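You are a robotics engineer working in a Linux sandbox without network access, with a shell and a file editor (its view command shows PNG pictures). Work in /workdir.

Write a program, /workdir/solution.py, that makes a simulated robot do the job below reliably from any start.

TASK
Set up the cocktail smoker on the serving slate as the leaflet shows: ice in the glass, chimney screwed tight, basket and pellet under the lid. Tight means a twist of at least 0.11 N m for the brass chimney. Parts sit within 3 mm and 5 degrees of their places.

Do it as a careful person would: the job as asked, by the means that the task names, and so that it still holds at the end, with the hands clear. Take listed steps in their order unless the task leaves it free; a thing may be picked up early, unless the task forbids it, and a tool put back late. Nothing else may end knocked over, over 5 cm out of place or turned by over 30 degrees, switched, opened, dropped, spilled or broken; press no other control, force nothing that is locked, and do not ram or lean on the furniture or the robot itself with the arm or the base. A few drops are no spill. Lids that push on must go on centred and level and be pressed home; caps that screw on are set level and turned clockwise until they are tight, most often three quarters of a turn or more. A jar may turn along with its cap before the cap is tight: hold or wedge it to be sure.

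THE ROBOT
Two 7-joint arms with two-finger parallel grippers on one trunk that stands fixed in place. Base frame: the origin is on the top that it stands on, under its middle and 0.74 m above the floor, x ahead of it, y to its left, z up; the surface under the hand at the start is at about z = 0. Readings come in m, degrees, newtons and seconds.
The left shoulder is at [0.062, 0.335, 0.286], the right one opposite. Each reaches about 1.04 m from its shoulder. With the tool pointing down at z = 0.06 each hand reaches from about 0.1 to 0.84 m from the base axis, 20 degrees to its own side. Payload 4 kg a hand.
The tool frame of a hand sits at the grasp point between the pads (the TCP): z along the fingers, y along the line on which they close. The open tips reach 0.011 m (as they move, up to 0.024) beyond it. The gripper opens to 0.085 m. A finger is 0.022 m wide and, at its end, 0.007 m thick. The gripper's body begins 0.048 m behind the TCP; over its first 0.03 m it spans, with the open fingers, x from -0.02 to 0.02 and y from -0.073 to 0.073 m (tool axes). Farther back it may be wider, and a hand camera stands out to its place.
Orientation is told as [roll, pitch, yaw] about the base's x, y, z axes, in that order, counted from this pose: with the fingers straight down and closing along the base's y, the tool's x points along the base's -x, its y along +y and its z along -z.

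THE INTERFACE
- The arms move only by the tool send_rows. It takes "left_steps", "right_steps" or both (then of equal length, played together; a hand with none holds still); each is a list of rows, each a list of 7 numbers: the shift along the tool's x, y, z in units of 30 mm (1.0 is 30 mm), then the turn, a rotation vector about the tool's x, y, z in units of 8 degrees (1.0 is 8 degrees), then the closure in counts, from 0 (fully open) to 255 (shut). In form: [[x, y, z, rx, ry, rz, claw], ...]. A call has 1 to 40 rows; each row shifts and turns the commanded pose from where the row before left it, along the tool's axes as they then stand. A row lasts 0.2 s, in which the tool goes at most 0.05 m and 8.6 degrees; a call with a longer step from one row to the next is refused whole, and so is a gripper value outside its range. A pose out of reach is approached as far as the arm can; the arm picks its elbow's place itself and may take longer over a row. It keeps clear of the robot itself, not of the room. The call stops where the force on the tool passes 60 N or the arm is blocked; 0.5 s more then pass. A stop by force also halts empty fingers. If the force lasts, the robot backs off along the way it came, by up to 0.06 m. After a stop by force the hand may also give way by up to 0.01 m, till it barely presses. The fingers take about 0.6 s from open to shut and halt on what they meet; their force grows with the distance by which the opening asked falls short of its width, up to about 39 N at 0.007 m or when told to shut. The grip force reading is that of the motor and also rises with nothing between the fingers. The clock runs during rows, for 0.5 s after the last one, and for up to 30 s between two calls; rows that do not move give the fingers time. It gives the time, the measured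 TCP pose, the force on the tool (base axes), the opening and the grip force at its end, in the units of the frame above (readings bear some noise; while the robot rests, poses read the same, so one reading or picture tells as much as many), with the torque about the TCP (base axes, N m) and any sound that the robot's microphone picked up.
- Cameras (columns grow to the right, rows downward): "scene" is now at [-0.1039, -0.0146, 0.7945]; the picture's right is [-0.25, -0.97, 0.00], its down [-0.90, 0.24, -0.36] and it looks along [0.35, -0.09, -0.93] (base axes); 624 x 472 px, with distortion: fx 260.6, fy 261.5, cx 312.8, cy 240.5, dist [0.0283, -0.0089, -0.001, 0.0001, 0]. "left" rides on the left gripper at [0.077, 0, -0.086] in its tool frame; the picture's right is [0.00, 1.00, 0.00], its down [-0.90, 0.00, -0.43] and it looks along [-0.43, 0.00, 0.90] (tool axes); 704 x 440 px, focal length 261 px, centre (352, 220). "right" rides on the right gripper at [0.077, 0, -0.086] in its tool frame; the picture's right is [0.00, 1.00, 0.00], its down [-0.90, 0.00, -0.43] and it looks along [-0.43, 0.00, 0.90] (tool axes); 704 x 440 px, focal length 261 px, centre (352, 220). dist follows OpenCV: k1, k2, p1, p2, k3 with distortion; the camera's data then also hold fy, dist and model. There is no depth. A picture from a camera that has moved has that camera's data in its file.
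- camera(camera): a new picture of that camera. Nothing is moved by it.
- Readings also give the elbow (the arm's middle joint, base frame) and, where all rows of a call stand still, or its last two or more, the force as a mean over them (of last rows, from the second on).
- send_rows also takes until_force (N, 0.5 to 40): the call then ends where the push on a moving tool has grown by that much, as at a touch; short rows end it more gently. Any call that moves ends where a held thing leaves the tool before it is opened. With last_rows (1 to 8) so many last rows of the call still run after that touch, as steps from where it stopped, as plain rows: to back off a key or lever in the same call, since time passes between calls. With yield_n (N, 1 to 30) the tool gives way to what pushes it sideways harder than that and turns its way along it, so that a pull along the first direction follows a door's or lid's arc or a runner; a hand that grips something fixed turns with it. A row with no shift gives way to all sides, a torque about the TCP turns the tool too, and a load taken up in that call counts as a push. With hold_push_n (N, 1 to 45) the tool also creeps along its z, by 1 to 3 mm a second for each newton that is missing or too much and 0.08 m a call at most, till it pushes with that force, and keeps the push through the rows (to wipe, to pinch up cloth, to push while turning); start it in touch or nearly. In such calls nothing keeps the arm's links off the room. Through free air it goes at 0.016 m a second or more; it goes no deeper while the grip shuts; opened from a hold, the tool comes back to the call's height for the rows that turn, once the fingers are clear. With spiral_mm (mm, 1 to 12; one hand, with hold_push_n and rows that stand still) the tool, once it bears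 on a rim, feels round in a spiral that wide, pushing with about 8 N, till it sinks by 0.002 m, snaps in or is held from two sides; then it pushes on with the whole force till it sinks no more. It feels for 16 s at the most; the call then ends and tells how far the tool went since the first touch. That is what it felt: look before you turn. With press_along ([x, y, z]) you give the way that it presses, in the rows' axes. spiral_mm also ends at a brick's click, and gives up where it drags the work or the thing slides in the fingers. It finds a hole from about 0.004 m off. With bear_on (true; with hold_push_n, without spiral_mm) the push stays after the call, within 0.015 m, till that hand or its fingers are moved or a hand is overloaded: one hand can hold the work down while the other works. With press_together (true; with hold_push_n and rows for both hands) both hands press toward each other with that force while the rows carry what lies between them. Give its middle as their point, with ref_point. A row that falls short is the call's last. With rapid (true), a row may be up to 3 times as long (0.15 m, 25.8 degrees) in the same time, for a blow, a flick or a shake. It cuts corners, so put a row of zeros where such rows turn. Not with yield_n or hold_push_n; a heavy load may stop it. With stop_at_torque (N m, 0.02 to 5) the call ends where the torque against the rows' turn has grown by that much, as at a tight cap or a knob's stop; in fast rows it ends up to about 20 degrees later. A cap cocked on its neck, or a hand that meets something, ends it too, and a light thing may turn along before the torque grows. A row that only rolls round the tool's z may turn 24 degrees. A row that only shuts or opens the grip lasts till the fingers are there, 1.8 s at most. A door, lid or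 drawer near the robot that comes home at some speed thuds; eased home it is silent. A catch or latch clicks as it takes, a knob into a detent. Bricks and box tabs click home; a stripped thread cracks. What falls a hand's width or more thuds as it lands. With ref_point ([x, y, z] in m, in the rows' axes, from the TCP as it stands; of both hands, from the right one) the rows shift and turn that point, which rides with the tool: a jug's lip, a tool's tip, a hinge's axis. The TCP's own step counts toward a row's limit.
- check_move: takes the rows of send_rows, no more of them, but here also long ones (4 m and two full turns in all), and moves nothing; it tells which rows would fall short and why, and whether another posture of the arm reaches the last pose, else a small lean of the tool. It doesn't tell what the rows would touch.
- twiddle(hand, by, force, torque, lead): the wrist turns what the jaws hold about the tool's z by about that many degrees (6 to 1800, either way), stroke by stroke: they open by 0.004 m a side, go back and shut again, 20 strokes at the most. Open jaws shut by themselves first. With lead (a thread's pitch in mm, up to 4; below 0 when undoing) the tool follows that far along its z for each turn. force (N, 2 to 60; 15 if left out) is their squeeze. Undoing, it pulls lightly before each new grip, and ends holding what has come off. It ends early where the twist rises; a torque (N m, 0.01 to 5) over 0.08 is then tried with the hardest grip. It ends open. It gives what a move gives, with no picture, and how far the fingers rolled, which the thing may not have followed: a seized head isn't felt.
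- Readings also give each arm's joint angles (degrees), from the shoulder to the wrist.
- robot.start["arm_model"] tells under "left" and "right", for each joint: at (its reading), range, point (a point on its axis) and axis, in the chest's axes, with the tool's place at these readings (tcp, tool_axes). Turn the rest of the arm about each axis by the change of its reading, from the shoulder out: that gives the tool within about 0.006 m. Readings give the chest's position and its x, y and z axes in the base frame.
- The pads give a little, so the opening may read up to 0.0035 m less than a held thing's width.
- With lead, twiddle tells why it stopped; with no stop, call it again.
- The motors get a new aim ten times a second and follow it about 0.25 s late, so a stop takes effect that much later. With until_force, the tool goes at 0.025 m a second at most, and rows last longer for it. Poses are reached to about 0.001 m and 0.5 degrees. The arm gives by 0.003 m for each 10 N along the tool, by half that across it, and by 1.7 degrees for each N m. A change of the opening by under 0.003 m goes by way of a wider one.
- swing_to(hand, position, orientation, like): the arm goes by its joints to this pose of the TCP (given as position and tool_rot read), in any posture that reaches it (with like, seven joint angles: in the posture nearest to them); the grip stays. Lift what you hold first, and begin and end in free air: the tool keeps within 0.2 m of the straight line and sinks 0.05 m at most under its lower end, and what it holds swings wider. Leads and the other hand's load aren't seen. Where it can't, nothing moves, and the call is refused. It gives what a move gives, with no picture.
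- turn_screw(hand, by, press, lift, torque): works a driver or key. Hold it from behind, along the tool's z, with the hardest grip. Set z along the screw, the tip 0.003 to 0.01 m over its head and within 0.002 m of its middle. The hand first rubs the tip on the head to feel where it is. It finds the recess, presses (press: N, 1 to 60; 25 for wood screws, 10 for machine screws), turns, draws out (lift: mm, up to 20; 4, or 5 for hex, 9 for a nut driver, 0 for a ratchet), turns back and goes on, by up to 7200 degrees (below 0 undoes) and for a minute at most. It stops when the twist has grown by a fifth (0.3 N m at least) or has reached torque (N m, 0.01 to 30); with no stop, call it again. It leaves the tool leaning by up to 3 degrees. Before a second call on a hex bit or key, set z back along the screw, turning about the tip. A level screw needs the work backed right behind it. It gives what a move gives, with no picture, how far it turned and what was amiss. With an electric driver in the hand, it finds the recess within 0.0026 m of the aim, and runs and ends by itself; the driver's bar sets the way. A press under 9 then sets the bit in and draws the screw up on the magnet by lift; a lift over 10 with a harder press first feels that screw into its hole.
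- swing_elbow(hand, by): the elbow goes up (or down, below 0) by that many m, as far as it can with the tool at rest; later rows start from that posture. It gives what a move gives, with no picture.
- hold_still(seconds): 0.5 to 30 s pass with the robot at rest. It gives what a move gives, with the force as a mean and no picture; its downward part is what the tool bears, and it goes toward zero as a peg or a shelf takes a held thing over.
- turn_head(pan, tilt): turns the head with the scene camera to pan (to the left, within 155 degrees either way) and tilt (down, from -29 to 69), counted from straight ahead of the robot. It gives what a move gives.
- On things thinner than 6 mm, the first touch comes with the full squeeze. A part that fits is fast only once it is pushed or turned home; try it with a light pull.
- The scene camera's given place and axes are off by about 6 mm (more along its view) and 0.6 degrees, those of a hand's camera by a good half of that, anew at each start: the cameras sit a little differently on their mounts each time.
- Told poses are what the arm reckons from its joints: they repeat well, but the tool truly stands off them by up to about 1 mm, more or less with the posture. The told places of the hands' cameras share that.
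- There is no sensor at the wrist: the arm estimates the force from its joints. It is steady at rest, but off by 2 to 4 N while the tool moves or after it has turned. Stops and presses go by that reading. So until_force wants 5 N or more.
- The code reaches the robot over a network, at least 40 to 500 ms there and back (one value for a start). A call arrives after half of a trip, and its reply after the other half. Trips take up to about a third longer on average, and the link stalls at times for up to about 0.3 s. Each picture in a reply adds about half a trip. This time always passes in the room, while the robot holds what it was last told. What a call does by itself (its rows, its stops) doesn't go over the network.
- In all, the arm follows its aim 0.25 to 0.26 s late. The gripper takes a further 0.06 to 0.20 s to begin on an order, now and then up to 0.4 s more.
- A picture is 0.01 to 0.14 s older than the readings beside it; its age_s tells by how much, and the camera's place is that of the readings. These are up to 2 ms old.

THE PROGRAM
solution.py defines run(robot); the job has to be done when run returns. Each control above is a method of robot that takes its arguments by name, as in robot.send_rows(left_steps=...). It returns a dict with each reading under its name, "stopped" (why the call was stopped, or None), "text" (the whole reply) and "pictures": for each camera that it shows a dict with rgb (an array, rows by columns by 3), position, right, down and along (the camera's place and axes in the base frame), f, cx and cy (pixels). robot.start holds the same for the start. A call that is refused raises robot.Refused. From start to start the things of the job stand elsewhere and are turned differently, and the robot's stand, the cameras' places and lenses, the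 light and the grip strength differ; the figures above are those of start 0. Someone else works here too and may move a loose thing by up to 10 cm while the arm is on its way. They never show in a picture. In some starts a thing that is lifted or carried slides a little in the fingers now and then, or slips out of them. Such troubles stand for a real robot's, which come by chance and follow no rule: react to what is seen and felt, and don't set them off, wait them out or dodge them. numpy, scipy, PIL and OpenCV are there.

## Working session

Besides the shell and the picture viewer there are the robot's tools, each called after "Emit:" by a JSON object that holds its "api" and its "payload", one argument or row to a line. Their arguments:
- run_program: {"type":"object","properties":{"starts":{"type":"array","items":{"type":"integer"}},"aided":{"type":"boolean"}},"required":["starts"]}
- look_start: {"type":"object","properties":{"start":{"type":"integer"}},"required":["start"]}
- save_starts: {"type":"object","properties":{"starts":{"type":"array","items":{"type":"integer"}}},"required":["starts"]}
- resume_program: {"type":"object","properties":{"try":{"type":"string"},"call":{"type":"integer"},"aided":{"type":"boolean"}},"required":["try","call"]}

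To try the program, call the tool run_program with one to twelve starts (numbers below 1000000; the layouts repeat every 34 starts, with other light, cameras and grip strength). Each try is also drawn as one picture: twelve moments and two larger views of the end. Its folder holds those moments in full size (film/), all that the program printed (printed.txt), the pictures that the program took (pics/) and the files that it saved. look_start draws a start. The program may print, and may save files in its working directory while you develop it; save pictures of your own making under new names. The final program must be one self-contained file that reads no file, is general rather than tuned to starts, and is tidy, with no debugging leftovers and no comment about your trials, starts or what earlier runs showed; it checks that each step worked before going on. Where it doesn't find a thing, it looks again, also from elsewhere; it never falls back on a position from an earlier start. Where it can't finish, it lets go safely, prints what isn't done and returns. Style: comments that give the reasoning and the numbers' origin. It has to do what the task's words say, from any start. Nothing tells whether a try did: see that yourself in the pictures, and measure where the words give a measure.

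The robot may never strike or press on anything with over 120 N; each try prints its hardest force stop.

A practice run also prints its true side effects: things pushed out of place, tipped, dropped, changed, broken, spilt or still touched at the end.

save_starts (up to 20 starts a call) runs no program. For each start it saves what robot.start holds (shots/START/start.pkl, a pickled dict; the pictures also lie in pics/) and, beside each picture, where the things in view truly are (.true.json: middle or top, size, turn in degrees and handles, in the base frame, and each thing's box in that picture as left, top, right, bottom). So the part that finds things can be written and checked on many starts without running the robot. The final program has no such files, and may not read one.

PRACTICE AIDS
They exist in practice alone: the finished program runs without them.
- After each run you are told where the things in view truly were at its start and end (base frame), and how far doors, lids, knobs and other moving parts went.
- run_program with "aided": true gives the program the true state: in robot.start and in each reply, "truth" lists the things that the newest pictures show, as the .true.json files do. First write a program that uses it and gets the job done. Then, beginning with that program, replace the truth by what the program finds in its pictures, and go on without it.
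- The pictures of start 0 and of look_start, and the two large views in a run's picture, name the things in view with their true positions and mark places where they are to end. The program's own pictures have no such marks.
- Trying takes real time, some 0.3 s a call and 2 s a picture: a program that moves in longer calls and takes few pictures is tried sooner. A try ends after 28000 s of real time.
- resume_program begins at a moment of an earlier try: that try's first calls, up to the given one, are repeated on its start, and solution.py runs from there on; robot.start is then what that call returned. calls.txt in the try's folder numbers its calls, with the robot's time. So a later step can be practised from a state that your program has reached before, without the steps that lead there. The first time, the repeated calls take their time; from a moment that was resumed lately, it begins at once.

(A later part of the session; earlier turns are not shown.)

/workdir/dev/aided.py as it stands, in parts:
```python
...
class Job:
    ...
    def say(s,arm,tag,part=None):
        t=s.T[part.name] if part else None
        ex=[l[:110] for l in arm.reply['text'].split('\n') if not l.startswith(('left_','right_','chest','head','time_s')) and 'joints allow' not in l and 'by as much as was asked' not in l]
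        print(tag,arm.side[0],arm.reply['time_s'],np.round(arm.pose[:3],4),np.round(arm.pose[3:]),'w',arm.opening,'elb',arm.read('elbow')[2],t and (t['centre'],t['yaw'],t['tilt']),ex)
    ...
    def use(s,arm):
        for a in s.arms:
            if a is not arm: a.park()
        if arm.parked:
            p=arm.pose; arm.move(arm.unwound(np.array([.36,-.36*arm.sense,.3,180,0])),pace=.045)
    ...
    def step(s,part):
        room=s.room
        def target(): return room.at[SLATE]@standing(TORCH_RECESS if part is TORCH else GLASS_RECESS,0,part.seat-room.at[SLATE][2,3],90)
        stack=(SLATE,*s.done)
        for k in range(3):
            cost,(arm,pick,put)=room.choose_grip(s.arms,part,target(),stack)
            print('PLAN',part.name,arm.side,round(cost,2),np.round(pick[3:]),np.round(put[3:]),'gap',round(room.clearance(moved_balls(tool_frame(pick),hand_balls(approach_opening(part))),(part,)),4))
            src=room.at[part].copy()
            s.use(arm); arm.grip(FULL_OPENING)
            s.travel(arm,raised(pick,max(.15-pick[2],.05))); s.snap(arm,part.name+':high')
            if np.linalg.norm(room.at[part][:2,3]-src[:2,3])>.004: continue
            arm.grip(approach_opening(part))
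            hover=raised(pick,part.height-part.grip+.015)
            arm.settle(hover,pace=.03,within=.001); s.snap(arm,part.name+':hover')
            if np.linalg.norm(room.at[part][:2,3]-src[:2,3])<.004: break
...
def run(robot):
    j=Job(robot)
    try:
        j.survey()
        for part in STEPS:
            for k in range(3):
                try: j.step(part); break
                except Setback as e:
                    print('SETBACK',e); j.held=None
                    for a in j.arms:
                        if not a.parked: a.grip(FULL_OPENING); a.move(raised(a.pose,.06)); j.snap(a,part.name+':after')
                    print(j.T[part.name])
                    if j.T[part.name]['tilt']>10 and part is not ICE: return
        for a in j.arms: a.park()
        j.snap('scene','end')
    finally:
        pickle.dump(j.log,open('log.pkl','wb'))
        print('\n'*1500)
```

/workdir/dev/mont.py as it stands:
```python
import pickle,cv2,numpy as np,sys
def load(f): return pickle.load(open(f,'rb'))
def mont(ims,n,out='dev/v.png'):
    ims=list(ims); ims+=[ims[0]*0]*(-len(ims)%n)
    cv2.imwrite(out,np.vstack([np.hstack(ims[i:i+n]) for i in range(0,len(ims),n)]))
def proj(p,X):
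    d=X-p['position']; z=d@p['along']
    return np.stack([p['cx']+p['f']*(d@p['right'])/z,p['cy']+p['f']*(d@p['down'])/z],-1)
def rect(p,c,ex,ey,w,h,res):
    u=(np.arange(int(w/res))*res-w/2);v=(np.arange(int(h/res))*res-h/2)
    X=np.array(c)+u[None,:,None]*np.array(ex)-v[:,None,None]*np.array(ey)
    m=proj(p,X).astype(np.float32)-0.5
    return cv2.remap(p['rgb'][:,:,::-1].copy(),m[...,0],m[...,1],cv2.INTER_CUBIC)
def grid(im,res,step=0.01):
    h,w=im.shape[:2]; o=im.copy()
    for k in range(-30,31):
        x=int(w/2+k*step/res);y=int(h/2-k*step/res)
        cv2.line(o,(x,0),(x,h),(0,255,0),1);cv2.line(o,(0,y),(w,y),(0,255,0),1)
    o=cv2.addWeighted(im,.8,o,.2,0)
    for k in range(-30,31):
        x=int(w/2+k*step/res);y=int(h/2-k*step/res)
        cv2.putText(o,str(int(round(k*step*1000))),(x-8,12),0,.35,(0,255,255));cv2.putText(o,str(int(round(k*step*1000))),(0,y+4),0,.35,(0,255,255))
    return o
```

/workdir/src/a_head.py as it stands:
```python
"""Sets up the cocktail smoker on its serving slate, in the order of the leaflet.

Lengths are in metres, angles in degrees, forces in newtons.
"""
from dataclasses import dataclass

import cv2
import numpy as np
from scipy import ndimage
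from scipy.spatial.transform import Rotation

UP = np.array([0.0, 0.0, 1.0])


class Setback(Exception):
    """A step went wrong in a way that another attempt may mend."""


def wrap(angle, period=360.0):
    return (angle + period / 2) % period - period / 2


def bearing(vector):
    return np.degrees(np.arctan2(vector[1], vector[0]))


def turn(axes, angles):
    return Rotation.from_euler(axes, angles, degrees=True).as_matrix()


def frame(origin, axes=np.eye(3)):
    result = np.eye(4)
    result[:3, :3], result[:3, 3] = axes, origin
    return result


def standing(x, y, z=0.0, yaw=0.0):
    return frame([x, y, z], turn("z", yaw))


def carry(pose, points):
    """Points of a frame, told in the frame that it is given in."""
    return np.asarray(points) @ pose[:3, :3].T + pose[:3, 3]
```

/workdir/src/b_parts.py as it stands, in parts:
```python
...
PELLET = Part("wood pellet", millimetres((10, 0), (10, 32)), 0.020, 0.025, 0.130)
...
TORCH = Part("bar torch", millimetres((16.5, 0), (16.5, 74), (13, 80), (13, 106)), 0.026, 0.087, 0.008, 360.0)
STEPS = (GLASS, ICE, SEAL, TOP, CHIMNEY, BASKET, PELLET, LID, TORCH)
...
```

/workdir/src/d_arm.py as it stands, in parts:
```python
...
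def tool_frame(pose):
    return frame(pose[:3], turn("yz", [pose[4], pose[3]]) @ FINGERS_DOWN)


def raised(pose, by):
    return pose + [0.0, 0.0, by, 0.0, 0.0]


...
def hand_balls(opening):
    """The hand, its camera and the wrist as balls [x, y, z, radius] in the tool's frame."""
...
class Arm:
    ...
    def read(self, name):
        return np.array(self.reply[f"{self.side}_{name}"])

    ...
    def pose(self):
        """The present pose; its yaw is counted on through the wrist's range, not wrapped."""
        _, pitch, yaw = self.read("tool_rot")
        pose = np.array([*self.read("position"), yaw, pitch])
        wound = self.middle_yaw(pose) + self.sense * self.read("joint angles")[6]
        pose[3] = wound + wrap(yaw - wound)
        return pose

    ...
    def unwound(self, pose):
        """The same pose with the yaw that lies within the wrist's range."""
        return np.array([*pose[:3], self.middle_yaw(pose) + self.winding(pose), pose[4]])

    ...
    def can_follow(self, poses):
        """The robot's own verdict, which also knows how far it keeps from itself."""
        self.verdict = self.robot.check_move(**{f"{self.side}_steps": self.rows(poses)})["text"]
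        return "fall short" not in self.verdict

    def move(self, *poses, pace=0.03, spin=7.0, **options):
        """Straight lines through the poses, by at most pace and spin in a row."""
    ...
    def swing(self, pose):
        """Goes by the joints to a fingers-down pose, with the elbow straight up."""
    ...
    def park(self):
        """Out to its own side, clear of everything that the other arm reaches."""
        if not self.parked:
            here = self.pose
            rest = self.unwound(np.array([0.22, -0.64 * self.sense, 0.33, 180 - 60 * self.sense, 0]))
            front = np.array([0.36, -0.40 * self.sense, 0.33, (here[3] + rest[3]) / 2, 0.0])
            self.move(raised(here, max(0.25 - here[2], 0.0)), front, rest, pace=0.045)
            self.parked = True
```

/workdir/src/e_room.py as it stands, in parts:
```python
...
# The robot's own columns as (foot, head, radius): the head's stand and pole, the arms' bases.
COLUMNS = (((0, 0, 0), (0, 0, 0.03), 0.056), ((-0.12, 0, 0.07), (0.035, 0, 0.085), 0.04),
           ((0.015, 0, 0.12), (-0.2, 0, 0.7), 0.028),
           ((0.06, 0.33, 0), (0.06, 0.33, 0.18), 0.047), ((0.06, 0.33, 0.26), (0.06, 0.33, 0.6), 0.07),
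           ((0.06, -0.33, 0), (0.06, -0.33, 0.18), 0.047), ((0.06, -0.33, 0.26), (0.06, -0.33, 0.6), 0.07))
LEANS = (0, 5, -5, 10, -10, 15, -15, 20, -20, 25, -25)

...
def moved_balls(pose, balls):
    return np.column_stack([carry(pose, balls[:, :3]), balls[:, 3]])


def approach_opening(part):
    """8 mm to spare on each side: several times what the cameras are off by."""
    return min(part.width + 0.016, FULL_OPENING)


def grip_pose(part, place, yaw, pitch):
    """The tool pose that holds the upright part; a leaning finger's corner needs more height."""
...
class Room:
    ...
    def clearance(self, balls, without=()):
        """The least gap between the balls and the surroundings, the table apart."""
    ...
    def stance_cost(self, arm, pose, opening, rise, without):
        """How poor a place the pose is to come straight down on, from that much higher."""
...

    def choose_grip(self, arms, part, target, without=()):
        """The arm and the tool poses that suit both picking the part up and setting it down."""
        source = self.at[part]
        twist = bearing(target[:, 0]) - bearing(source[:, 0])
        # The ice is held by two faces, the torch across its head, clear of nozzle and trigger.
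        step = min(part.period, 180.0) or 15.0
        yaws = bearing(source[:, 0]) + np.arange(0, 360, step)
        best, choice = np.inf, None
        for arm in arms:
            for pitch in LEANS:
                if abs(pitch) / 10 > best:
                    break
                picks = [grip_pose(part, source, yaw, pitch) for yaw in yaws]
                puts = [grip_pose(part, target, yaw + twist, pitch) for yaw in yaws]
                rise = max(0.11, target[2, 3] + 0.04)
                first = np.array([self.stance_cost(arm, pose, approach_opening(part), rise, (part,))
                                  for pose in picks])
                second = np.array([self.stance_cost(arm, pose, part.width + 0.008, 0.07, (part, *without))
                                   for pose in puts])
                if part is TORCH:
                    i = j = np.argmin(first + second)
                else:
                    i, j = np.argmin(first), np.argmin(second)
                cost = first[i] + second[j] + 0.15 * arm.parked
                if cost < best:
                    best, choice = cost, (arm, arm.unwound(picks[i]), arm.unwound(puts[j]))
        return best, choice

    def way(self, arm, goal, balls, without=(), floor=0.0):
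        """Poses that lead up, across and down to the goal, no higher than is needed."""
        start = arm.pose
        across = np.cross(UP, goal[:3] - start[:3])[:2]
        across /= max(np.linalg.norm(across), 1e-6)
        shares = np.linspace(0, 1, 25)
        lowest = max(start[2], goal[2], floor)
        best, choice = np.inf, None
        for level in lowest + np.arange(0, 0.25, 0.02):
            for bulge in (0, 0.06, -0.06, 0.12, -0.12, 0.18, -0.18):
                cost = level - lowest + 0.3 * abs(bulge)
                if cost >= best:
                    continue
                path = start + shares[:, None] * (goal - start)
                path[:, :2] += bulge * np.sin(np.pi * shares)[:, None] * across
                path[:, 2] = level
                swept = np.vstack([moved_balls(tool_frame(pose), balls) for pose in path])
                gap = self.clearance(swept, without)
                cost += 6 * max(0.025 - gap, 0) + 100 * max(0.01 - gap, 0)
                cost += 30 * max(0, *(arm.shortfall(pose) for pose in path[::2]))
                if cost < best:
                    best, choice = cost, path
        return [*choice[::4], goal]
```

Emit:
{"api": "run_program", "payload": {
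  "starts": [10],
  "aided": true
}}

```text
start 10: the program ran to its end; ended at 40 s after 23 calls; force stops 0; side effects: none; picture: runs/014_start10/film.png
truly, at the start (base frame, m): serving slate middle [0.233, -0.252, 0.009], turned -89.0 degrees; rocks glass middle [0.155, 0.039, 0.042], turned 111.0 degrees; ice block middle [0.27, -0.054, 0.022], turned -88.0 degrees; rim seal middle [0.105, -0.12, 0.006], turned 94.0 degrees; smoke top middle [0.372, -0.081, 0.018], turned -88.0 degrees; mesh basket middle [0.366, -0.309, 0.012], turned 24.0 degrees; wood pellet middle [0.046, -0.253, 0.016], turned 69.0 degrees; snuffer lid middle [0.363, -0.186, 0.035], turned 11.0 degrees; bar torch middle [0.194, -0.436, 0.054], turned 24.0 degrees; brass chimney middle [0.108, -0.241, 0.014], turned 48.0 degrees; smoker leaflet middle [0.531, -0.226, 0.133], turned -90.0 degrees; soda gun leaflet middle [0.529, 0.28, 0.133], turned -90.0 degrees; button plate middle [0.375, 0.13, 0.014], turned -90.0 degrees; plate rest middle [0.375, 0.13, 0.006], turned -90.0 degrees; thumb nut middle [0.29, 0.065, 0.01], turned -90.0 degrees; ice dish middle [0.27, -0.054, 0.005], turned -100.0 degrees
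truly, at the end (base frame, m): serving slate middle [0.233, -0.252, 0.009], turned -89.0 degrees; rocks glass middle [0.155, 0.039, 0.042], turned 111.0 degrees; ice block middle [0.27, -0.054, 0.022], turned -88.0 degrees; rim seal middle [0.105, -0.12, 0.006], turned 94.0 degrees; smoke top middle [0.372, -0.081, 0.018], turned -88.0 degrees; mesh basket middle [0.366, -0.309, 0.012], turned 24.0 degrees; wood pellet middle [0.046, -0.253, 0.016], turned 69.0 degrees; snuffer lid middle [0.363, -0.186, 0.035], turned 11.0 degrees; bar torch middle [0.194, -0.436, 0.054], turned 24.0 degrees; brass chimney middle [0.108, -0.241, 0.014], turned 48.0 degrees; ice dish middle [0.27, -0.054, 0.005], turned -100.0 degrees; thumb nut middle [0.235, 0.065, 0.01], turned -90.0 degrees; yellow button middle [0.173, 0.103, 0.007], turned -90.0 degrees; thumb nut middle [0.29, 0.065, 0.01], turned -90.0 degrees; blue button middle [0.165, 0.149, 0.007], turned -90.0 degrees; smoker leaflet middle [0.531, -0.226, 0.133], turned -90.0 degrees
post l 25.6 [0.2495 0.0487 0.2005] [180.   0.] w 0.0853 elb 0.694 None []
post l 27.6 [0.1991 0.0006 0.0999] [180.  -0.] w 0.0853 elb 0.6598 None []
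post l 30.0 [ 0.1199 -0.1502  0.1203] [135.   0.] w 0.0853 elb 0.6079 None []
post l 32.4 [-0.     -0.17    0.1205] [90.  0.] w 0.0853 elb 0.5822 None []
post l 34.5 [ 0.0014 -0.1697  0.3008] [90.  0.] w 0.0853 elb 0.6298 None []
post l 37.0 [ 0.1501 -0.1501  0.2995] [135.   0.] w 0.0853 elb 0.6492 None []
post l 38.8 [ 0.1198 -0.2002  0.1991] [120.  -0.] w 0.0853 elb 0.6019 None []
-20 240 0.004  row 1, 2, 3, 4, 5 (row 1: the arm would meet the other arm; short by 0.018 m and 23.0 degrees; another posture of the arm reaches the last pose)
-20 270 0.01  row 1, 2, 3, 4, 5 (row 1: the arm would meet the other arm; short by 0.025 m and 54.0 degrees; another posture of the arm reaches the last pose)
-20 300 0.009  row 1, 2, 3, 4, 5 (row 1: the arm would meet the other arm; short by 0.026 m and 46.0 degrees; another posture of the arm reaches the last pose)
-20 330 0.001  row 1, 2, 3, 4, 5 (row 1: the arm would meet the other arm; short by 0.026 m and 38.0 degrees; no clear posture reaches the last pose from here; it does with the
```

```bash
cd /workdir; sed -i 's/np.array(\[0.22, -0.64 \* self.sense, 0.33, 180 - 60 \* self.sense, 0\])/np.array([0.22, -0.88 * self.sense, 0.28, 180 - 75 * self.sense, 0])/; s/front = np.array(\[0.36, -0.40/front = np.array([0.36, -0.40/' src/d_arm.py
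cat > dev/e7.py <<'E'

def run(robot):
    j=Job(robot); j.room.clutter=j.clutter
    R,L=j.arms
    for a in (L,R):
        a.move(raised(a.pose,.36-a.pose[2]))
        a.swing(np.array([.36,-.42*a.sense,.36,180,0]))
    j.use(L); j.say(R,'parked')
    for w in (-120,120):
      L.move(L.unwound(np.array([.15,-.14,.2,100+w,0.])))
      for pitch in (-10,-15,-20,-25,-30,-35):
        o=[]
        for yaw in (120,135,150,165):
            p=L.unwound(grip_pose(PELLET,j.room.at[PELLET],90+yaw*np.sign(w),pitch))
            g=j.room.clearance(np.vstack([moved_balls(tool_frame(raised(p,u)),hand_balls(.036)) for u in (0,.05,.1)]),STEPS)
            ok=L.can_follow([np.array([*L.pose[:3],*p[3:]]),raised(p,.1),raised(p,.05),p]); o.append((yaw*int(np.sign(w)),round(g,3),'ok' if ok else L.verdict[27:125].replace('the arm would meet','')))
        print(pitch,o)
E
cat src/a_head.py src/b_parts.py src/d_arm.py src/e_room.py dev/aided.py dev/e7.py > solution.py
cat >> dev/mont.py <<'E'
def logs(f):
    L=load(f)
    for d in L: d['rgb']=cv2.imdecode(d['png'],1)
    return L
E
python3 -c "
import sys; sys.path.insert(0,'dev')
from mont import *
from solution import COLUMNS
ims=[]
for p in [logs('runs/014_start10/log.pkl')[i] for i in (1,2,3,4)]:
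    im=p['rgb'][:,:,::-1].copy()
    for a,b,r in COLUMNS[:3]:
        for c in np.linspace(a,b,2 if r>.05 else 5 if r>.03 else 14):
            z=(c-p['position'])@p['along']
            if z>.08: cv2.circle(im,tuple(proj(p,c).astype(int)),int(261*r/z),(0,255,0))
    ims.append(im)
mont(ims,2)
"
```

```text
(no output)
```

Emit:
{"api": "run_program", "payload": {
  "starts": [10],
  "aided": true
}}

```text
start 10: the program ran to its end; ended at 46 s after 55 calls; force stops 0; side effects: none; picture: runs/015_start10/film.png
truly, at the start (base frame, m): serving slate middle [0.233, -0.252, 0.009], turned -89.0 degrees; rocks glass middle [0.155, 0.039, 0.042], turned 111.0 degrees; ice block middle [0.27, -0.054, 0.022], turned -88.0 degrees; rim seal middle [0.105, -0.12, 0.006], turned 94.0 degrees; smoke top middle [0.372, -0.081, 0.018], turned -88.0 degrees; mesh basket middle [0.366, -0.309, 0.012], turned 24.0 degrees; wood pellet middle [0.046, -0.253, 0.016], turned 69.0 degrees; snuffer lid middle [0.363, -0.186, 0.035], turned 11.0 degrees; bar torch middle [0.194, -0.436, 0.054], turned 24.0 degrees; brass chimney middle [0.108, -0.241, 0.014], turned 48.0 degrees; smoker leaflet middle [0.531, -0.226, 0.133], turned -90.0 degrees; soda gun leaflet middle [0.529, 0.28, 0.133], turned -90.0 degrees; button plate middle [0.375, 0.13, 0.014], turned -90.0 degrees; plate rest middle [0.375, 0.13, 0.006], turned -90.0 degrees; thumb nut middle [0.29, 0.065, 0.01], turned -90.0 degrees; ice dish middle [0.27, -0.054, 0.005], turned -100.0 degrees
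truly, at the end (base frame, m): serving slate middle [0.233, -0.252, 0.009], turned -89.0 degrees; rocks glass middle [0.155, 0.039, 0.042], turned 111.0 degrees; ice block middle [0.27, -0.054, 0.022], turned -88.0 degrees; rim seal middle [0.105, -0.12, 0.006], turned 94.0 degrees; smoke top middle [0.372, -0.081, 0.018], turned -88.0 degrees; mesh basket middle [0.366, -0.309, 0.012], turned 24.0 degrees; wood pellet middle [0.046, -0.253, 0.016], turned 69.0 degrees; snuffer lid middle [0.363, -0.186, 0.035], turned 11.0 degrees; bar torch middle [0.194, -0.436, 0.054], turned 24.0 degrees; brass chimney middle [0.108, -0.241, 0.014], turned 48.0 degrees; ice dish middle [0.27, -0.054, 0.005], turned -100.0 degrees; thumb nut middle [0.235, 0.065, 0.01], turned -90.0 degrees; yellow button middle [0.173, 0.103, 0.007], turned -90.0 degrees; thumb nut middle [0.29, 0.065, 0.01], turned -90.0 degrees; blue button middle [0.165, 0.149, 0.007], turned -90.0 degrees; brown button middle [0.173, 0.195, 0.007], turned -90.0 degrees
 degrees; no clear p'), (-150, -0.0, ' row 2, 3, 4 (row 2:  the other arm; short by 0.006 m and 0.0 degrees; another p'), (-165, 0.001, 'ok')]
-20 [(-120, 0.001, " row 2, 3, 4 (row 2:  the robot's body; short by 0.024 m and 0.0 degrees; no cle"), (-135, 0.006, 'ok'), (-150, 0.009, 'ok'), (-165, 0.01, 'ok')]
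-25 [(-120, 0.008, " row 2, 3, 4 (row 2:  the robot's body; short by 0.02 m and 0.0 degrees; no clea"), (-135, 0.012, 'ok'), (-150, 0.017, 'ok'), (-165, 0.02, 'ok')]
-30 [(-120, 0.009, " row 2, 3, 4 (row 2:  the robot's body; short by 0.017 m and 0.0 degrees; no cle"), (-135, 0.013, 'ok'), (-150, 0.018, 'ok'), (-165, 0.024, 'ok')]
-35 [(-120, 0.009, 'ok'), (-135, 0.013, 'ok'), (-150, 0.008, 'ok'), (-165, 0.004, 'ok')]
-10 [(120, -0.024, " row 2, 3, 4 (row 2:  the robot's body; short by 0.034 m and 0.0 degrees; no cle"), (135, -0.015, ' row 2, 3, 4 (row 2:  the other arm; short by 0.017 m and 0.0 degrees; no clear '), (150, -0.012, ' row 2, 3, 4 (row 2:  the other arm; short by 0.025 m and 0.0 degrees; no clear '), (165, -0.01, ' row 2, 3, 4 (row 2:  the other arm; short by 0.025 m and 0.0 degrees; no clear ')]
-15 [(120, -0.018, " row 2, 3, 4 (row 2:  the robot's body; short by 0.028 m and 0.0 degrees; no cle"), (135, -0.008, " row 2, 3, 4 (row 2:  the robot's body; short by 0.016 m and 0.0 degrees; no cle"), (150, -0.004, ' row 2, 3, 4 (row 2:  the other arm; short by 0.011 m and 0.0 degrees; no clear '), (165, -0.001, ' row 2, 3, 4 (row 2:  the other arm; short by 0.01 m and 0.0 degrees; no clear p')]
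-20 [(120, -0.012, " row 2, 3, 4 (row 2:  the robot's body; short by 0.025 m and 0.0 degrees; no cle"), (135, -0.001, " row 2, 3, 4 (row 2:  the robot's body; short by 0.013 m and 0.0 degrees; no cle"), (150, 0.004, 'ok'), (165, 0.008, 'ok')]
-25 [(120, -0.005, " row 2, 3, 4 (row 2:  the robot's body; short by 0.024 m and 0.0 degrees; no cle"), (135, 0.006, " row 2, 3, 4 (row 2:  the robot's body; short by 0.012 m and 0.0 degrees; no cle"), (150, 0.011, 'ok'), (165, 0.015, 'ok')]
-30 [(120, -0.001, " row 2, 3, 4 (row 2:  the robot's body; short by 0.022 m and 0.0 degrees; no cle"), (135, 0.007, " row 2, 3, 4 (row 2:  the robot's body; short by 0.011 m and 0.0 degrees; no cle"), (150, 0.011, 'ok'), (165, 0.016, 'ok')]
-35 [(120, 0.002, " row 2, 3, 4 (row 2:  the robot's body; short by 0.022 m and 0.0 degrees; no cle"), (135, 0.008, " row 2, 3, 4 (row 2:  the robot's body; short by 0.009 m and 0.0 degrees; no cle"), (150, 0.012, 'ok'), (165, 0.017, 'ok')]
```

View /workdir/dev/v.png

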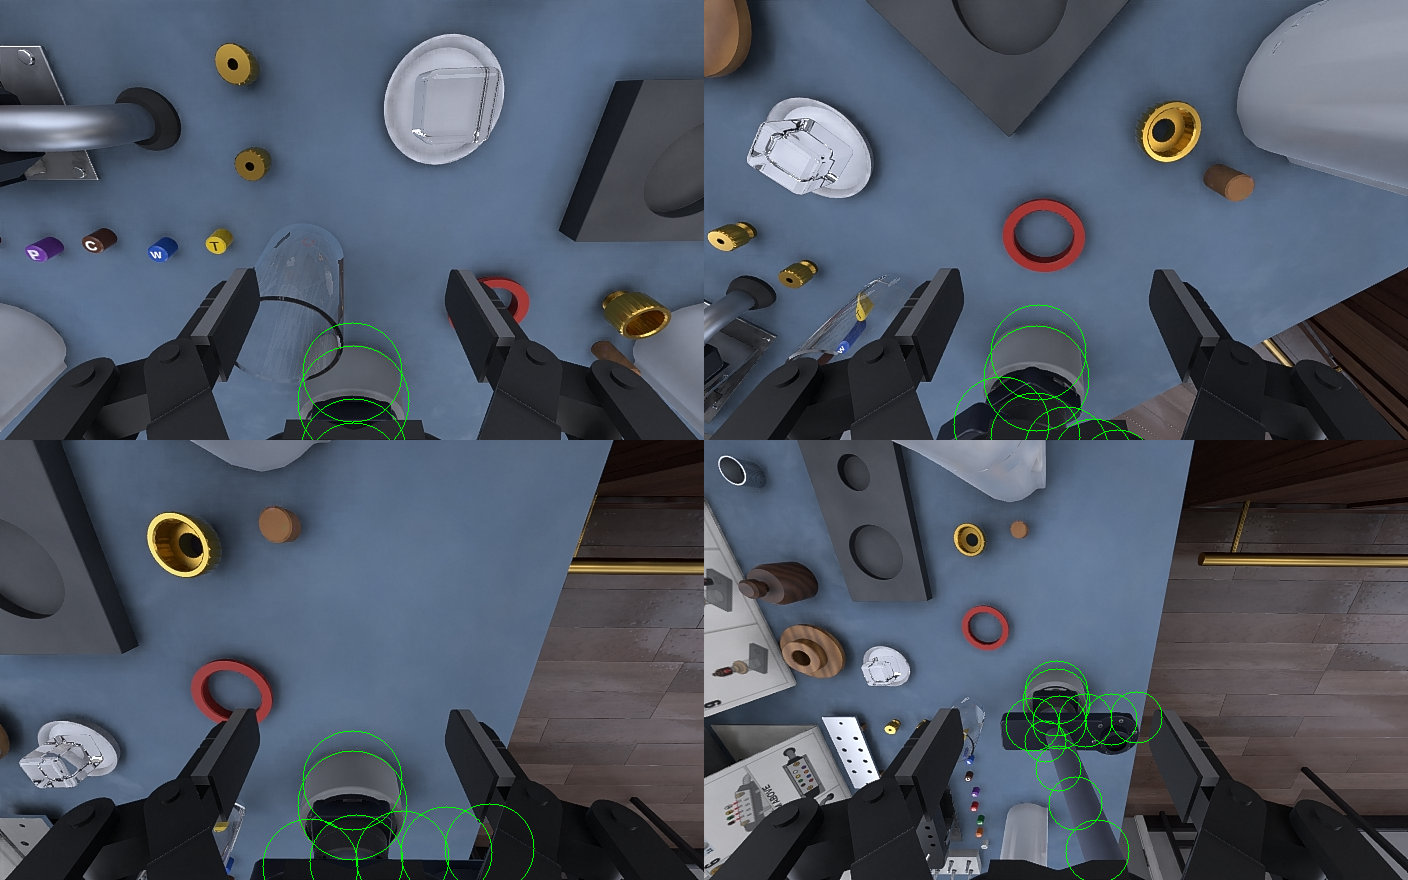

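```bash
cd /workdir; python3 - <<'E'
s=open('src/e_room.py').read()
old=s[s.index('    def choose_grip'):s.index('    def way(')]
new='''    def grips(self, arms, part, target, without=()):
        """(cost, arm, pose to pick, pose to put) for taking the part to the target, best first."""
        source = self.at[part]
        twist = bearing(target[:, 0]) - bearing(source[:, 0])
        # The ice is held by two faces, the torch across its head, clear of nozzle and trigger.
        step = min(part.period, 180.0) or 15.0
        yaws = bearing(source[:, 0]) + np.arange(0, 360, step)
        rise = max(0.11, target[2, 3] + 0.04)
        options = []
        for arm in arms:
            for pitch in LEANS:
                picks = [grip_pose(part, source, yaw, pitch) for yaw in yaws]
                puts = [grip_pose(part, target, yaw + twist, pitch) for yaw in yaws]
                put_costs = [self.stance_cost(arm, pose, part.width + 0.008, 0.07, (part, *without))
                             for pose in puts]
                for i, pick in enumerate(picks):
                    j = i if part is TORCH else np.argmin(put_costs)
                    cost = put_costs[j] + 0.15 * arm.parked
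                    if cost < np.inf:
                        cost += self.stance_cost(arm, pick, approach_opening(part), rise, (part,))
                    if cost < np.inf:
                        options.append((cost, arm, arm.unwound(pick), arm.unwound(puts[j])))
        return sorted(options, key=lambda option: option[0])

'''
s=s.replace(old,new).replace("20, -20, 25, -25)","20, -20, 25, -25, 30, -30)").replace("((-0.12, 0, 0.07), (0.035, 0, 0.085), 0.04)","((-0.09, 0, 0.08), (0.045, 0, 0.08), 0.038)")
open('src/e_room.py','w').write(s)
s=open('dev/aided.py').read()
s=s.replace("""            cost,(arm,pick,put)=room.choose_grip(s.arms,part,target(),stack)
""","""            for cost,arm,pick,put in room.grips(s.arms,part,target(),stack)[:30]:
                s.use(arm)
                w=room.way(arm,raised(pick,max(.15-pick[2],.05)),hand_balls(arm.opening),floor=.15)
                top=max(pick[2]+.06,put[2]+.06)
                if arm.can_follow([*w,pick,*np.linspace(raised(pick,top-pick[2]),raised(put,top-put[2]),4),put]): break
                print('NO',arm.side,np.round(pick[3:]),np.round(put[3:]),arm.verdict[:160])
""").replace("print('\\n'*1500)","print(' '*2500)")
open('dev/aided.py','w').write(s)
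E
cat src/a_head.py src/b_parts.py src/d_arm.py src/e_room.py dev/aided.py > solution.py; python3 -c "import solution"
```

```text
(no output)
```

Emit:
{"api": "run_program", "payload": {
  "starts": [1,2,3,5,6,13,15,18,20,24,28,44],
  "aided": true
}}

```text
start 1: the program ran to its end; ended at 556 s after 363 calls; force stops 0; side effects: none; picture: runs/016_start1/film.png
truly, at the start (base frame, m): serving slate middle [0.281, -0.063, 0.009], turned -69.0 degrees; rocks glass middle [0.217, 0.096, 0.042], turned 174.0 degrees; ice block middle [0.093, 0.057, 0.018], turned 172.0 degrees; rim seal middle [0.126, -0.024, 0.006], turned 99.0 degrees; smoke top middle [0.425, 0.045, 0.018], turned -90.0 degrees; mesh basket middle [0.188, -0.296, 0.012], turned 158.0 degrees; wood pellet middle [0.33, -0.236, 0.016], turned 71.0 degrees; snuffer lid middle [0.421, -0.15, 0.035], turned 125.0 degrees; bar torch middle [0.311, -0.317, 0.054], turned 145.0 degrees; brass chimney middle [0.147, -0.126, 0.014], turned 110.0 degrees; smoker leaflet middle [0.579, -0.075, 0.133], turned -90.0 degrees; ice dish middle [0.33, 0.105, 0.005], turned -90.0 degrees; button plate middle [0.425, 0.28, 0.014], turned -90.0 degrees; thumb nut middle [0.34, 0.215, 0.01], turned -90.0 degrees; plate rest middle [0.425, 0.28, 0.006], turned -90.0 degrees; thumb nut middle [0.285, 0.215, 0.01], turned -90.0 degrees
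truly, at the end (base frame, m): serving slate middle [0.282, -0.063, 0.009], turned -69.0 degrees; rocks glass middle [0.273, -0.038, 0.05], turned 166.0 degrees; smoke top middle [0.273, -0.036, 0.106], turned -111.0 degrees; snuffer lid middle [0.273, -0.036, 0.159], turned 126.0 degrees; bar torch middle [0.311, -0.114, 0.062], turned 21.0 degrees; valve holder middle [0.32, 0.645, 0.009], turned -90.0 degrees

start 2: the program ran to its end; ended at 561 s after 341 calls; force stops 0; side effects: none; picture: runs/016_start2/film.png
truly, at the start (base frame, m): serving slate middle [0.352, -0.153, 0.009], turned -83.0 degrees; rocks glass middle [0.257, 0.14, 0.042], turned -81.0 degrees; ice block middle [0.221, 0.014, 0.018], turned 107.0 degrees; rim seal middle [0.182, -0.332, 0.006], turned -10.0 degrees; smoke top middle [0.158, -0.131, 0.018], turned 77.0 degrees; mesh basket middle [0.163, -0.006, 0.012], turned -69.0 degrees; wood pellet middle [0.465, -0.04, 0.016], turned -160.0 degrees; snuffer lid middle [0.472, -0.186, 0.035], turned 20.0 degrees; bar torch middle [0.387, -0.299, 0.054], turned 143.0 degrees; brass chimney middle [0.351, -0.406, 0.014], turned 131.0 degrees; smoker leaflet middle [0.629, -0.125, 0.133], turned -90.0 degrees; ice dish middle [0.38, 0.055, 0.005], turned -90.0 degrees; thumb nut middle [0.39, 0.165, 0.01], turned -90.0 degrees; button plate middle [0.475, 0.23, 0.014], turned -90.0 degrees; plate rest middle [0.475, 0.23, 0.006], turned -90.0 degrees; thumb nut middle [0.335, 0.165, 0.01], turned -90.0 degrees
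truly, at the end (base frame, m): serving slate middle [0.352, -0.152, 0.009], turned -83.0 degrees; rocks glass middle [0.349, -0.124, 0.05], turned -85.0 degrees; smoke top middle [0.348, -0.124, 0.106], turned 92.0 degrees; mesh basket middle [0.349, -0.124, 0.14], turned -98.0 degrees; wood pellet middle [0.348, -0.124, 0.147], turned -173.0 degrees; snuffer lid middle [0.348, -0.124, 0.159], turned 7.0 degrees; bar torch middle [0.368, -0.21, 0.062], turned 7.0 degrees; valve holder middle [0.37, 0.595, 0.009], turned -90.0 degrees

start 3: the program ran to its end; ended at 556 s after 357 calls; force stops 0; side effects: none; picture: runs/016_start3/film.png
truly, at the start (base frame, m): serving slate middle [0.285, -0.151, 0.009], turned -77.0 degrees; rocks glass middle [0.231, 0.035, 0.042], turned -88.0 degrees; ice block middle [0.038, -0.125, 0.018], turned 24.0 degrees; rim seal middle [0.144, -0.163, 0.006], turned 79.0 degrees; smoke top middle [0.425, -0.055, 0.018], turned -90.0 degrees; mesh basket middle [0.41, -0.223, 0.012], turned -77.0 degrees; wood pellet middle [0.182, -0.231, 0.016], turned -178.0 degrees; snuffer lid middle [0.282, -0.351, 0.035], turned 48.0 degrees; bar torch middle [0.372, -0.307, 0.054], turned 119.0 degrees; brass chimney middle [0.175, -0.369, 0.014], turned -1.0 degrees; smoker leaflet middle [0.579, -0.175, 0.133], turned -90.0 degrees; ice dish middle [0.33, 0.005, 0.005], turned -90.0 degrees; thumb nut middle [0.34, 0.115, 0.01], turned -90.0 degrees; button plate middle [0.425, 0.18, 0.014], turned -90.0 degrees; plate rest middle [0.425, 0.18, 0.006], turned -90.0 degrees; thumb nut middle [0.285, 0.115, 0.01], turned -90.0 degrees
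truly, at the end (base frame, m): serving slate middle [0.285, -0.151, 0.009], turned -77.0 degrees; rocks glass middle [0.28, -0.125, 0.05], turned -94.0 degrees; smoke top middle [0.279, -0.124, 0.106], turned -16.0 degrees; mesh basket middle [0.28, -0.124, 0.14], turned -77.0 degrees; wood pellet middle [0.28, -0.124, 0.147], turned -167.0 degrees; snuffer lid middle [0.279, -0.123, 0.159], turned 102.0 degrees; bar torch middle [0.306, -0.206, 0.062], turned 5.0 degrees; brass chimney middle [0.279, -0.124, 0.128], turned -96.0 degrees; valve holder middle [0.32, 0.545, 0.009], turned -90.0 degrees

start 5: the program ran to its end; ended at 507 s after 353 calls; force stops 0; side effects: none; picture: runs/016_start5/film.png
truly, at the start (base frame, m): serving slate middle [0.275, -0.145, 0.009], turned 83.0 degrees; rocks glass middle [0.118, 0.064, 0.042], turned -109.0 degrees; ice block middle [0.417, 0.083, 0.018], turned -62.0 degrees; rim seal middle [0.032, -0.217, 0.006], turned -30.0 degrees; smoke top middle [0.425, -0.005, 0.018], turned -90.0 degrees; mesh basket middle [0.377, -0.119, 0.012], turned 79.0 degrees; wood pellet middle [0.407, -0.201, 0.016], turned 8.0 degrees; snuffer lid middle [0.161, -0.113, 0.035], turned 91.0 degrees; bar torch middle [0.37, -0.419, 0.054], turned -136.0 degrees; brass chimney middle [0.145, -0.204, 0.014], turned 0.0 degrees; smoker leaflet middle [0.579, -0.125, 0.133], turned -90.0 degrees; ice dish middle [0.33, 0.055, 0.005], turned -90.0 degrees; button plate middle [0.425, 0.23, 0.014], turned -90.0 degrees; plate rest middle [0.425, 0.23, 0.006], turned -90.0 degrees; thumb nut middle [0.34, 0.165, 0.01], turned -90.0 degrees; thumb nut middle [0.285, 0.165, 0.01], turned -90.0 degrees
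truly, at the end (base frame, m): serving slate middle [0.275, -0.145, 0.009], turned 83.0 degrees; rocks glass middle [0.273, -0.174, 0.05], turned -83.0 degrees; smoke top middle [0.273, -0.172, 0.106], turned -26.0 degrees; snuffer lid middle [0.272, -0.173, 0.159], turned 98.0 degrees; bar torch middle [0.274, -0.086, 0.062], turned 172.0 degrees; valve holder middle [0.32, 0.595, 0.009], turned -90.0 degrees

start 6: the program ran to its end; ended at 207 s after 152 calls; force stops 0; side effects: none; picture: runs/016_start6/film.png
truly, at the start (base frame, m): serving slate middle [0.349, -0.109, 0.009], turned 2.0 degrees; rocks glass middle [0.23, 0.12, 0.042], turned -12.0 degrees; ice block middle [0.21, -0.168, 0.018], turned 44.0 degrees; rim seal middle [0.189, 0.018, 0.006], turned -80.0 degrees; smoke top middle [0.425, 0.045, 0.018], turned -90.0 degrees; mesh basket middle [0.145, -0.299, 0.012], turned -86.0 degrees; wood pellet middle [0.319, -0.342, 0.016], turned -124.0 degrees; snuffer lid middle [0.089, -0.109, 0.035], turned -165.0 degrees; bar torch middle [0.304, -0.21, 0.054], turned 42.0 degrees; brass chimney middle [0.12, -0.228, 0.014], turned -44.0 degrees; smoker leaflet middle [0.579, -0.075, 0.133], turned -90.0 degrees; ice dish middle [0.33, 0.105, 0.005], turned -90.0 degrees; thumb nut middle [0.34, 0.215, 0.01], turned -90.0 degrees; thumb nut middle [0.285, 0.215, 0.01], turned -90.0 degrees; button plate middle [0.425, 0.28, 0.014], turned -90.0 degrees; plate rest middle [0.425, 0.28, 0.006], turned -90.0 degrees
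truly, at the end (base frame, m): serving slate middle [0.349, -0.109, 0.009], turned 2.0 degrees; rocks glass middle [0.322, -0.111, 0.05], turned -13.0 degrees; smoke top middle [0.321, -0.111, 0.106], turned -13.0 degrees; mesh basket middle [0.146, -0.306, 0.012], turned -96.0 degrees; wood pellet middle [0.319, -0.342, 0.016], turned -124.0 degrees; snuffer lid middle [0.089, -0.109, 0.035], turned -165.0 degrees; bar torch middle [0.304, -0.21, 0.054], turned 42.0 degrees; brass chimney middle [0.165, -0.28, 0.014], turned 126.0 degrees

start 13: the program ran to its end; ended at 515 s after 346 calls; force stops 0; side effects: none; picture: runs/016_start13/film.png
truly, at the start (base frame, m): serving slate middle [0.353, -0.119, 0.009], turned -91.0 degrees; rocks glass middle [0.114, 0.046, 0.042], turned 25.0 degrees; ice block middle [0.541, 0.123, 0.018], turned -171.0 degrees; rim seal middle [0.274, 0.061, 0.006], turned -152.0 degrees; smoke top middle [0.475, -0.005, 0.018], turned -90.0 degrees; mesh basket middle [0.431, -0.348, 0.012], turned -54.0 degrees; wood pellet middle [0.488, -0.29, 0.016], turned -147.0 degrees; snuffer lid middle [0.368, -0.28, 0.035], turned 22.0 degrees; bar torch middle [0.128, -0.066, 0.054], turned -165.0 degrees; brass chimney middle [0.159, -0.141, 0.014], turned 157.0 degrees; smoker leaflet middle [0.629, -0.125, 0.133], turned -90.0 degrees; ice dish middle [0.38, 0.055, 0.005], turned -90.0 degrees; button plate middle [0.475, 0.23, 0.014], turned -90.0 degrees; thumb nut middle [0.39, 0.165, 0.01], turned -90.0 degrees; plate rest middle [0.475, 0.23, 0.006], turned -90.0 degrees; thumb nut middle [0.335, 0.165, 0.01], turned -90.0 degrees
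truly, at the end (base frame, m): serving slate middle [0.354, -0.119, 0.009], turned -91.0 degrees; rocks glass middle [0.356, -0.091, 0.05], turned 12.0 degrees; smoke top middle [0.355, -0.091, 0.106], turned 176.0 degrees; mesh basket middle [0.355, -0.091, 0.14], turned -1.0 degrees; wood pellet middle [0.355, -0.092, 0.147], turned 119.0 degrees; snuffer lid middle [0.355, -0.091, 0.159], turned 59.0 degrees; bar torch middle [0.362, -0.177, 0.062], turned -1.0 degrees; brass chimney middle [0.355, -0.091, 0.128], turned -179.0 degrees; valve holder middle [0.37, 0.595, 0.009], turned -90.0 degrees

start 15: the program ran to its end; ended at 530 s after 350 calls; force stops 0; side effects: none; picture: runs/016_start15/film.png
truly, at the start (base frame, m): serving slate middle [0.307, -0.089, 0.009], turned -92.0 degrees; rocks glass middle [0.147, -0.097, 0.042], turned 106.0 degrees; ice block middle [0.399, -0.025, 0.018], turned 75.0 degrees; rim seal middle [0.094, -0.223, 0.006], turned 21.0 degrees; smoke top middle [0.185, 0.151, 0.018], turned -142.0 degrees; mesh basket middle [0.268, -0.24, 0.012], turned 148.0 degrees; wood pellet middle [0.225, -0.148, 0.016], turned -102.0 degrees; snuffer lid middle [0.193, -0.302, 0.035], turned 105.0 degrees; bar torch middle [0.102, 0.021, 0.054], turned 119.0 degrees; brass chimney middle [0.2, -0.001, 0.014], turned -111.0 degrees; smoker leaflet middle [0.562, -0.054, 0.133], turned -88.0 degrees; ice dish middle [0.33, 0.105, 0.005], turned -90.0 degrees; thumb nut middle [0.34, 0.215, 0.01], turned -90.0 degrees; button plate middle [0.425, 0.28, 0.014], turned -90.0 degrees; plate rest middle [0.425, 0.28, 0.006], turned -90.0 degrees; thumb nut middle [0.285, 0.215, 0.01], turned -90.0 degrees
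truly, at the end (base frame, m): serving slate middle [0.308, -0.089, 0.009], turned -92.0 degrees; rocks glass middle [0.309, -0.06, 0.05], turned 116.0 degrees; smoke top middle [0.308, -0.061, 0.106], turned -171.0 degrees; snuffer lid middle [0.309, -0.061, 0.159], turned 73.0 degrees; bar torch middle [0.315, -0.147, 0.062], turned -2.0 degrees; valve holder middle [0.32, 0.645, 0.009], turned -90.0 degrees

start 18: the program ran to its end; ended at 581 s after 366 calls; force stops 0; side effects: none; picture: runs/016_start18/film.png
truly, at the start (base frame, m): serving slate middle [0.404, -0.315, 0.009], turned 72.0 degrees; rocks glass middle [0.196, -0.012, 0.042], turned -79.0 degrees; ice block middle [0.202, 0.091, 0.018], turned -134.0 degrees; rim seal middle [0.26, -0.109, 0.006], turned -99.0 degrees; smoke top middle [0.436, -0.112, 0.018], turned -74.0 degrees; mesh basket middle [0.214, -0.318, 0.012], turned -65.0 degrees; wood pellet middle [0.291, -0.248, 0.016], turned -114.0 degrees; snuffer lid middle [0.162, -0.112, 0.035], turned 148.0 degrees; bar torch middle [0.342, -0.12, 0.054], turned 75.0 degrees; brass chimney middle [0.176, -0.252, 0.014], turned -146.0 degrees; ice dish middle [0.38, 0.005, 0.005], turned -90.0 degrees; thumb nut middle [0.39, 0.115, 0.01], turned -90.0 degrees; thumb nut middle [0.335, 0.115, 0.01], turned -90.0 degrees; yellow button middle [0.273, 0.153, 0.007], turned -90.0 degrees; button plate middle [0.475, 0.18, 0.014], turned -90.0 degrees; plate rest middle [0.475, 0.18, 0.006], turned -90.0 degrees
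truly, at the end (base frame, m): serving slate middle [0.404, -0.315, 0.009], turned 72.0 degrees; rocks glass middle [0.397, -0.342, 0.05], turned -155.0 degrees; smoke top middle [0.396, -0.341, 0.106], turned -111.0 degrees; mesh basket middle [0.395, -0.342, 0.14], turned -34.0 degrees; wood pellet middle [0.395, -0.341, 0.147], turned -138.0 degrees; snuffer lid middle [0.396, -0.342, 0.159], turned 87.0 degrees; bar torch middle [0.415, -0.257, 0.062], turned 163.0 degrees; brass chimney middle [0.396, -0.341, 0.128], turned -127.0 degrees

start 20: the program ran to its end; ended at 616 s after 456 calls; force stops 0; side effects: none; picture: runs/016_start20/film.png
truly, at the start (base frame, m): serving slate middle [0.31, -0.075, 0.009], turned -90.0 degrees; rocks glass middle [0.179, 0.11, 0.042], turned 99.0 degrees; ice block middle [0.367, 0.148, 0.018], turned 130.0 degrees; rim seal middle [0.179, -0.116, 0.006], turned -112.0 degrees; smoke top middle [0.425, 0.045, 0.018], turned -90.0 degrees; mesh basket middle [0.2, -0.314, 0.012], turned 30.0 degrees; wood pellet middle [0.282, -0.262, 0.016], turned 76.0 degrees; snuffer lid middle [0.425, -0.075, 0.035], turned -154.0 degrees; bar torch middle [0.08, -0.074, 0.054], turned -173.0 degrees; brass chimney middle [0.384, -0.255, 0.014], turned 75.0 degrees; smoker leaflet middle [0.579, -0.075, 0.133], turned -90.0 degrees; ice dish middle [0.33, 0.105, 0.005], turned -90.0 degrees; thumb nut middle [0.34, 0.215, 0.01], turned -90.0 degrees; button plate middle [0.425, 0.28, 0.014], turned -90.0 degrees; plate rest middle [0.425, 0.28, 0.006], turned -90.0 degrees; thumb nut middle [0.285, 0.215, 0.01], turned -90.0 degrees
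truly, at the end (base frame, m): serving slate middle [0.31, -0.075, 0.009], turned -90.0 degrees; rocks glass middle [0.311, -0.048, 0.05], turned 73.0 degrees; smoke top middle [0.31, -0.048, 0.106], turned -19.0 degrees; snuffer lid middle [0.31, -0.047, 0.159], turned -165.0 degrees; bar torch middle [0.318, -0.134, 0.062], turned 0.0 degrees; valve holder middle [0.32, 0.645, 0.009], turned -90.0 degrees

start 24: the program ran to its end; ended at 524 s after 348 calls; force stops 0; side effects: none; picture: runs/016_start24/film.png
truly, at the start (base frame, m): serving slate middle [0.31, -0.075, 0.009], turned -90.0 degrees; rocks glass middle [0.229, 0.113, 0.042], turned 138.0 degrees; ice block middle [0.206, -0.184, 0.018], turned -49.0 degrees; rim seal middle [0.202, -0.048, 0.006], turned -85.0 degrees; smoke top middle [0.425, 0.045, 0.018], turned -90.0 degrees; mesh basket middle [0.253, -0.314, 0.012], turned 155.0 degrees; wood pellet middle [0.318, -0.241, 0.016], turned 164.0 degrees; snuffer lid middle [0.378, -0.289, 0.035], turned 2.0 degrees; bar torch middle [0.103, -0.006, 0.054], turned 25.0 degrees; brass chimney middle [0.129, -0.178, 0.014], turned 145.0 degrees; smoker leaflet middle [0.582, -0.081, 0.133], turned -90.0 degrees; ice dish middle [0.33, 0.105, 0.005], turned -90.0 degrees; button plate middle [0.425, 0.28, 0.014], turned -90.0 degrees; thumb nut middle [0.34, 0.215, 0.01], turned -90.0 degrees; plate rest middle [0.425, 0.28, 0.006], turned -90.0 degrees; thumb nut middle [0.285, 0.215, 0.01], turned -90.0 degrees
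truly, at the end (base frame, m): serving slate middle [0.31, -0.075, 0.009], turned -90.0 degrees; rocks glass middle [0.311, -0.048, 0.05], turned 134.0 degrees; smoke top middle [0.31, -0.047, 0.106], turned -109.0 degrees; mesh basket middle [0.31, -0.047, 0.14], turned 165.0 degrees; wood pellet middle [0.31, -0.047, 0.147], turned 166.0 degrees; snuffer lid middle [0.31, -0.046, 0.159], turned 45.0 degrees; bar torch middle [0.319, -0.133, 0.062], turned 0.0 degrees; brass chimney middle [0.31, -0.047, 0.128], turned 159.0 degrees; valve holder middle [0.32, 0.645, 0.009], turned -90.0 degrees

start 28: the program ran to its end; ended at 591 s after 365 calls; force stops 0; side effects: none; picture: runs/016_start28/film.png
truly, at the start (base frame, m): serving slate middle [0.26, -0.225, 0.009], turned -90.0 degrees; rocks glass middle [0.183, -0.014, 0.042], turned -102.0 degrees; ice block middle [0.372, -0.271, 0.018], turned 85.0 degrees; rim seal middle [0.113, -0.154, 0.006], turned -106.0 degrees; smoke top middle [0.375, -0.105, 0.018], turned -90.0 degrees; mesh basket middle [0.362, -0.433, 0.012], turned 171.0 degrees; wood pellet middle [0.392, -0.355, 0.016], turned -142.0 degrees; snuffer lid middle [0.164, -0.393, 0.035], turned -86.0 degrees; bar torch middle [0.253, -0.431, 0.054], turned 107.0 degrees; brass chimney middle [0.15, -0.261, 0.014], turned -134.0 degrees; smoker leaflet middle [0.529, -0.225, 0.133], turned -90.0 degrees; ice dish middle [0.28, -0.045, 0.005], turned -90.0 degrees; thumb nut middle [0.29, 0.065, 0.01], turned -90.0 degrees; button plate middle [0.375, 0.13, 0.014], turned -90.0 degrees; plate rest middle [0.375, 0.13, 0.006], turned -90.0 degrees; thumb nut middle [0.235, 0.065, 0.01], turned -90.0 degrees
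truly, at the end (base frame, m): serving slate middle [0.26, -0.225, 0.009], turned -90.0 degrees; rocks glass middle [0.261, -0.199, 0.05], turned -109.0 degrees; smoke top middle [0.261, -0.198, 0.106], turned -48.0 degrees; snuffer lid middle [0.261, -0.196, 0.159], turned -63.0 degrees; bar torch middle [0.269, -0.283, 0.062], turned 0.0 degrees

start 44: the program ran to its end; ended at 515 s after 374 calls; force stops 0; side effects: none; picture: runs/016_start44/film.png
truly, at the start (base frame, m): serving slate middle [0.233, -0.252, 0.009], turned -89.0 degrees; rocks glass middle [0.155, 0.039, 0.042], turned 111.0 degrees; ice block middle [0.27, -0.054, 0.022], turned -88.0 degrees; rim seal middle [0.105, -0.12, 0.006], turned 94.0 degrees; smoke top middle [0.372, -0.082, 0.018], turned -88.0 degrees; mesh basket middle [0.366, -0.309, 0.012], turned 24.0 degrees; wood pellet middle [0.046, -0.253, 0.016], turned 69.0 degrees; snuffer lid middle [0.363, -0.186, 0.035], turned 11.0 degrees; bar torch middle [0.193, -0.436, 0.054], turned 24.0 degrees; brass chimney middle [0.108, -0.241, 0.014], turned 48.0 degrees; smoker leaflet middle [0.531, -0.227, 0.133], turned -90.0 degrees; button plate middle [0.375, 0.13, 0.014], turned -90.0 degrees; plate rest middle [0.375, 0.13, 0.006], turned -90.0 degrees; soda gun leaflet middle [0.529, 0.28, 0.133], turned -90.0 degrees; thumb nut middle [0.29, 0.065, 0.01], turned -90.0 degrees; ice dish middle [0.27, -0.054, 0.005], turned -100.0 degrees
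truly, at the end (base frame, m): serving slate middle [0.233, -0.252, 0.009], turned -89.0 degrees; rocks glass middle [0.234, -0.225, 0.05], turned 134.0 degrees; smoke top middle [0.234, -0.224, 0.106], turned -109.0 degrees; snuffer lid middle [0.232, -0.225, 0.159], turned 1.0 degrees; bar torch middle [0.243, -0.31, 0.062], turned 1.0 degrees
```

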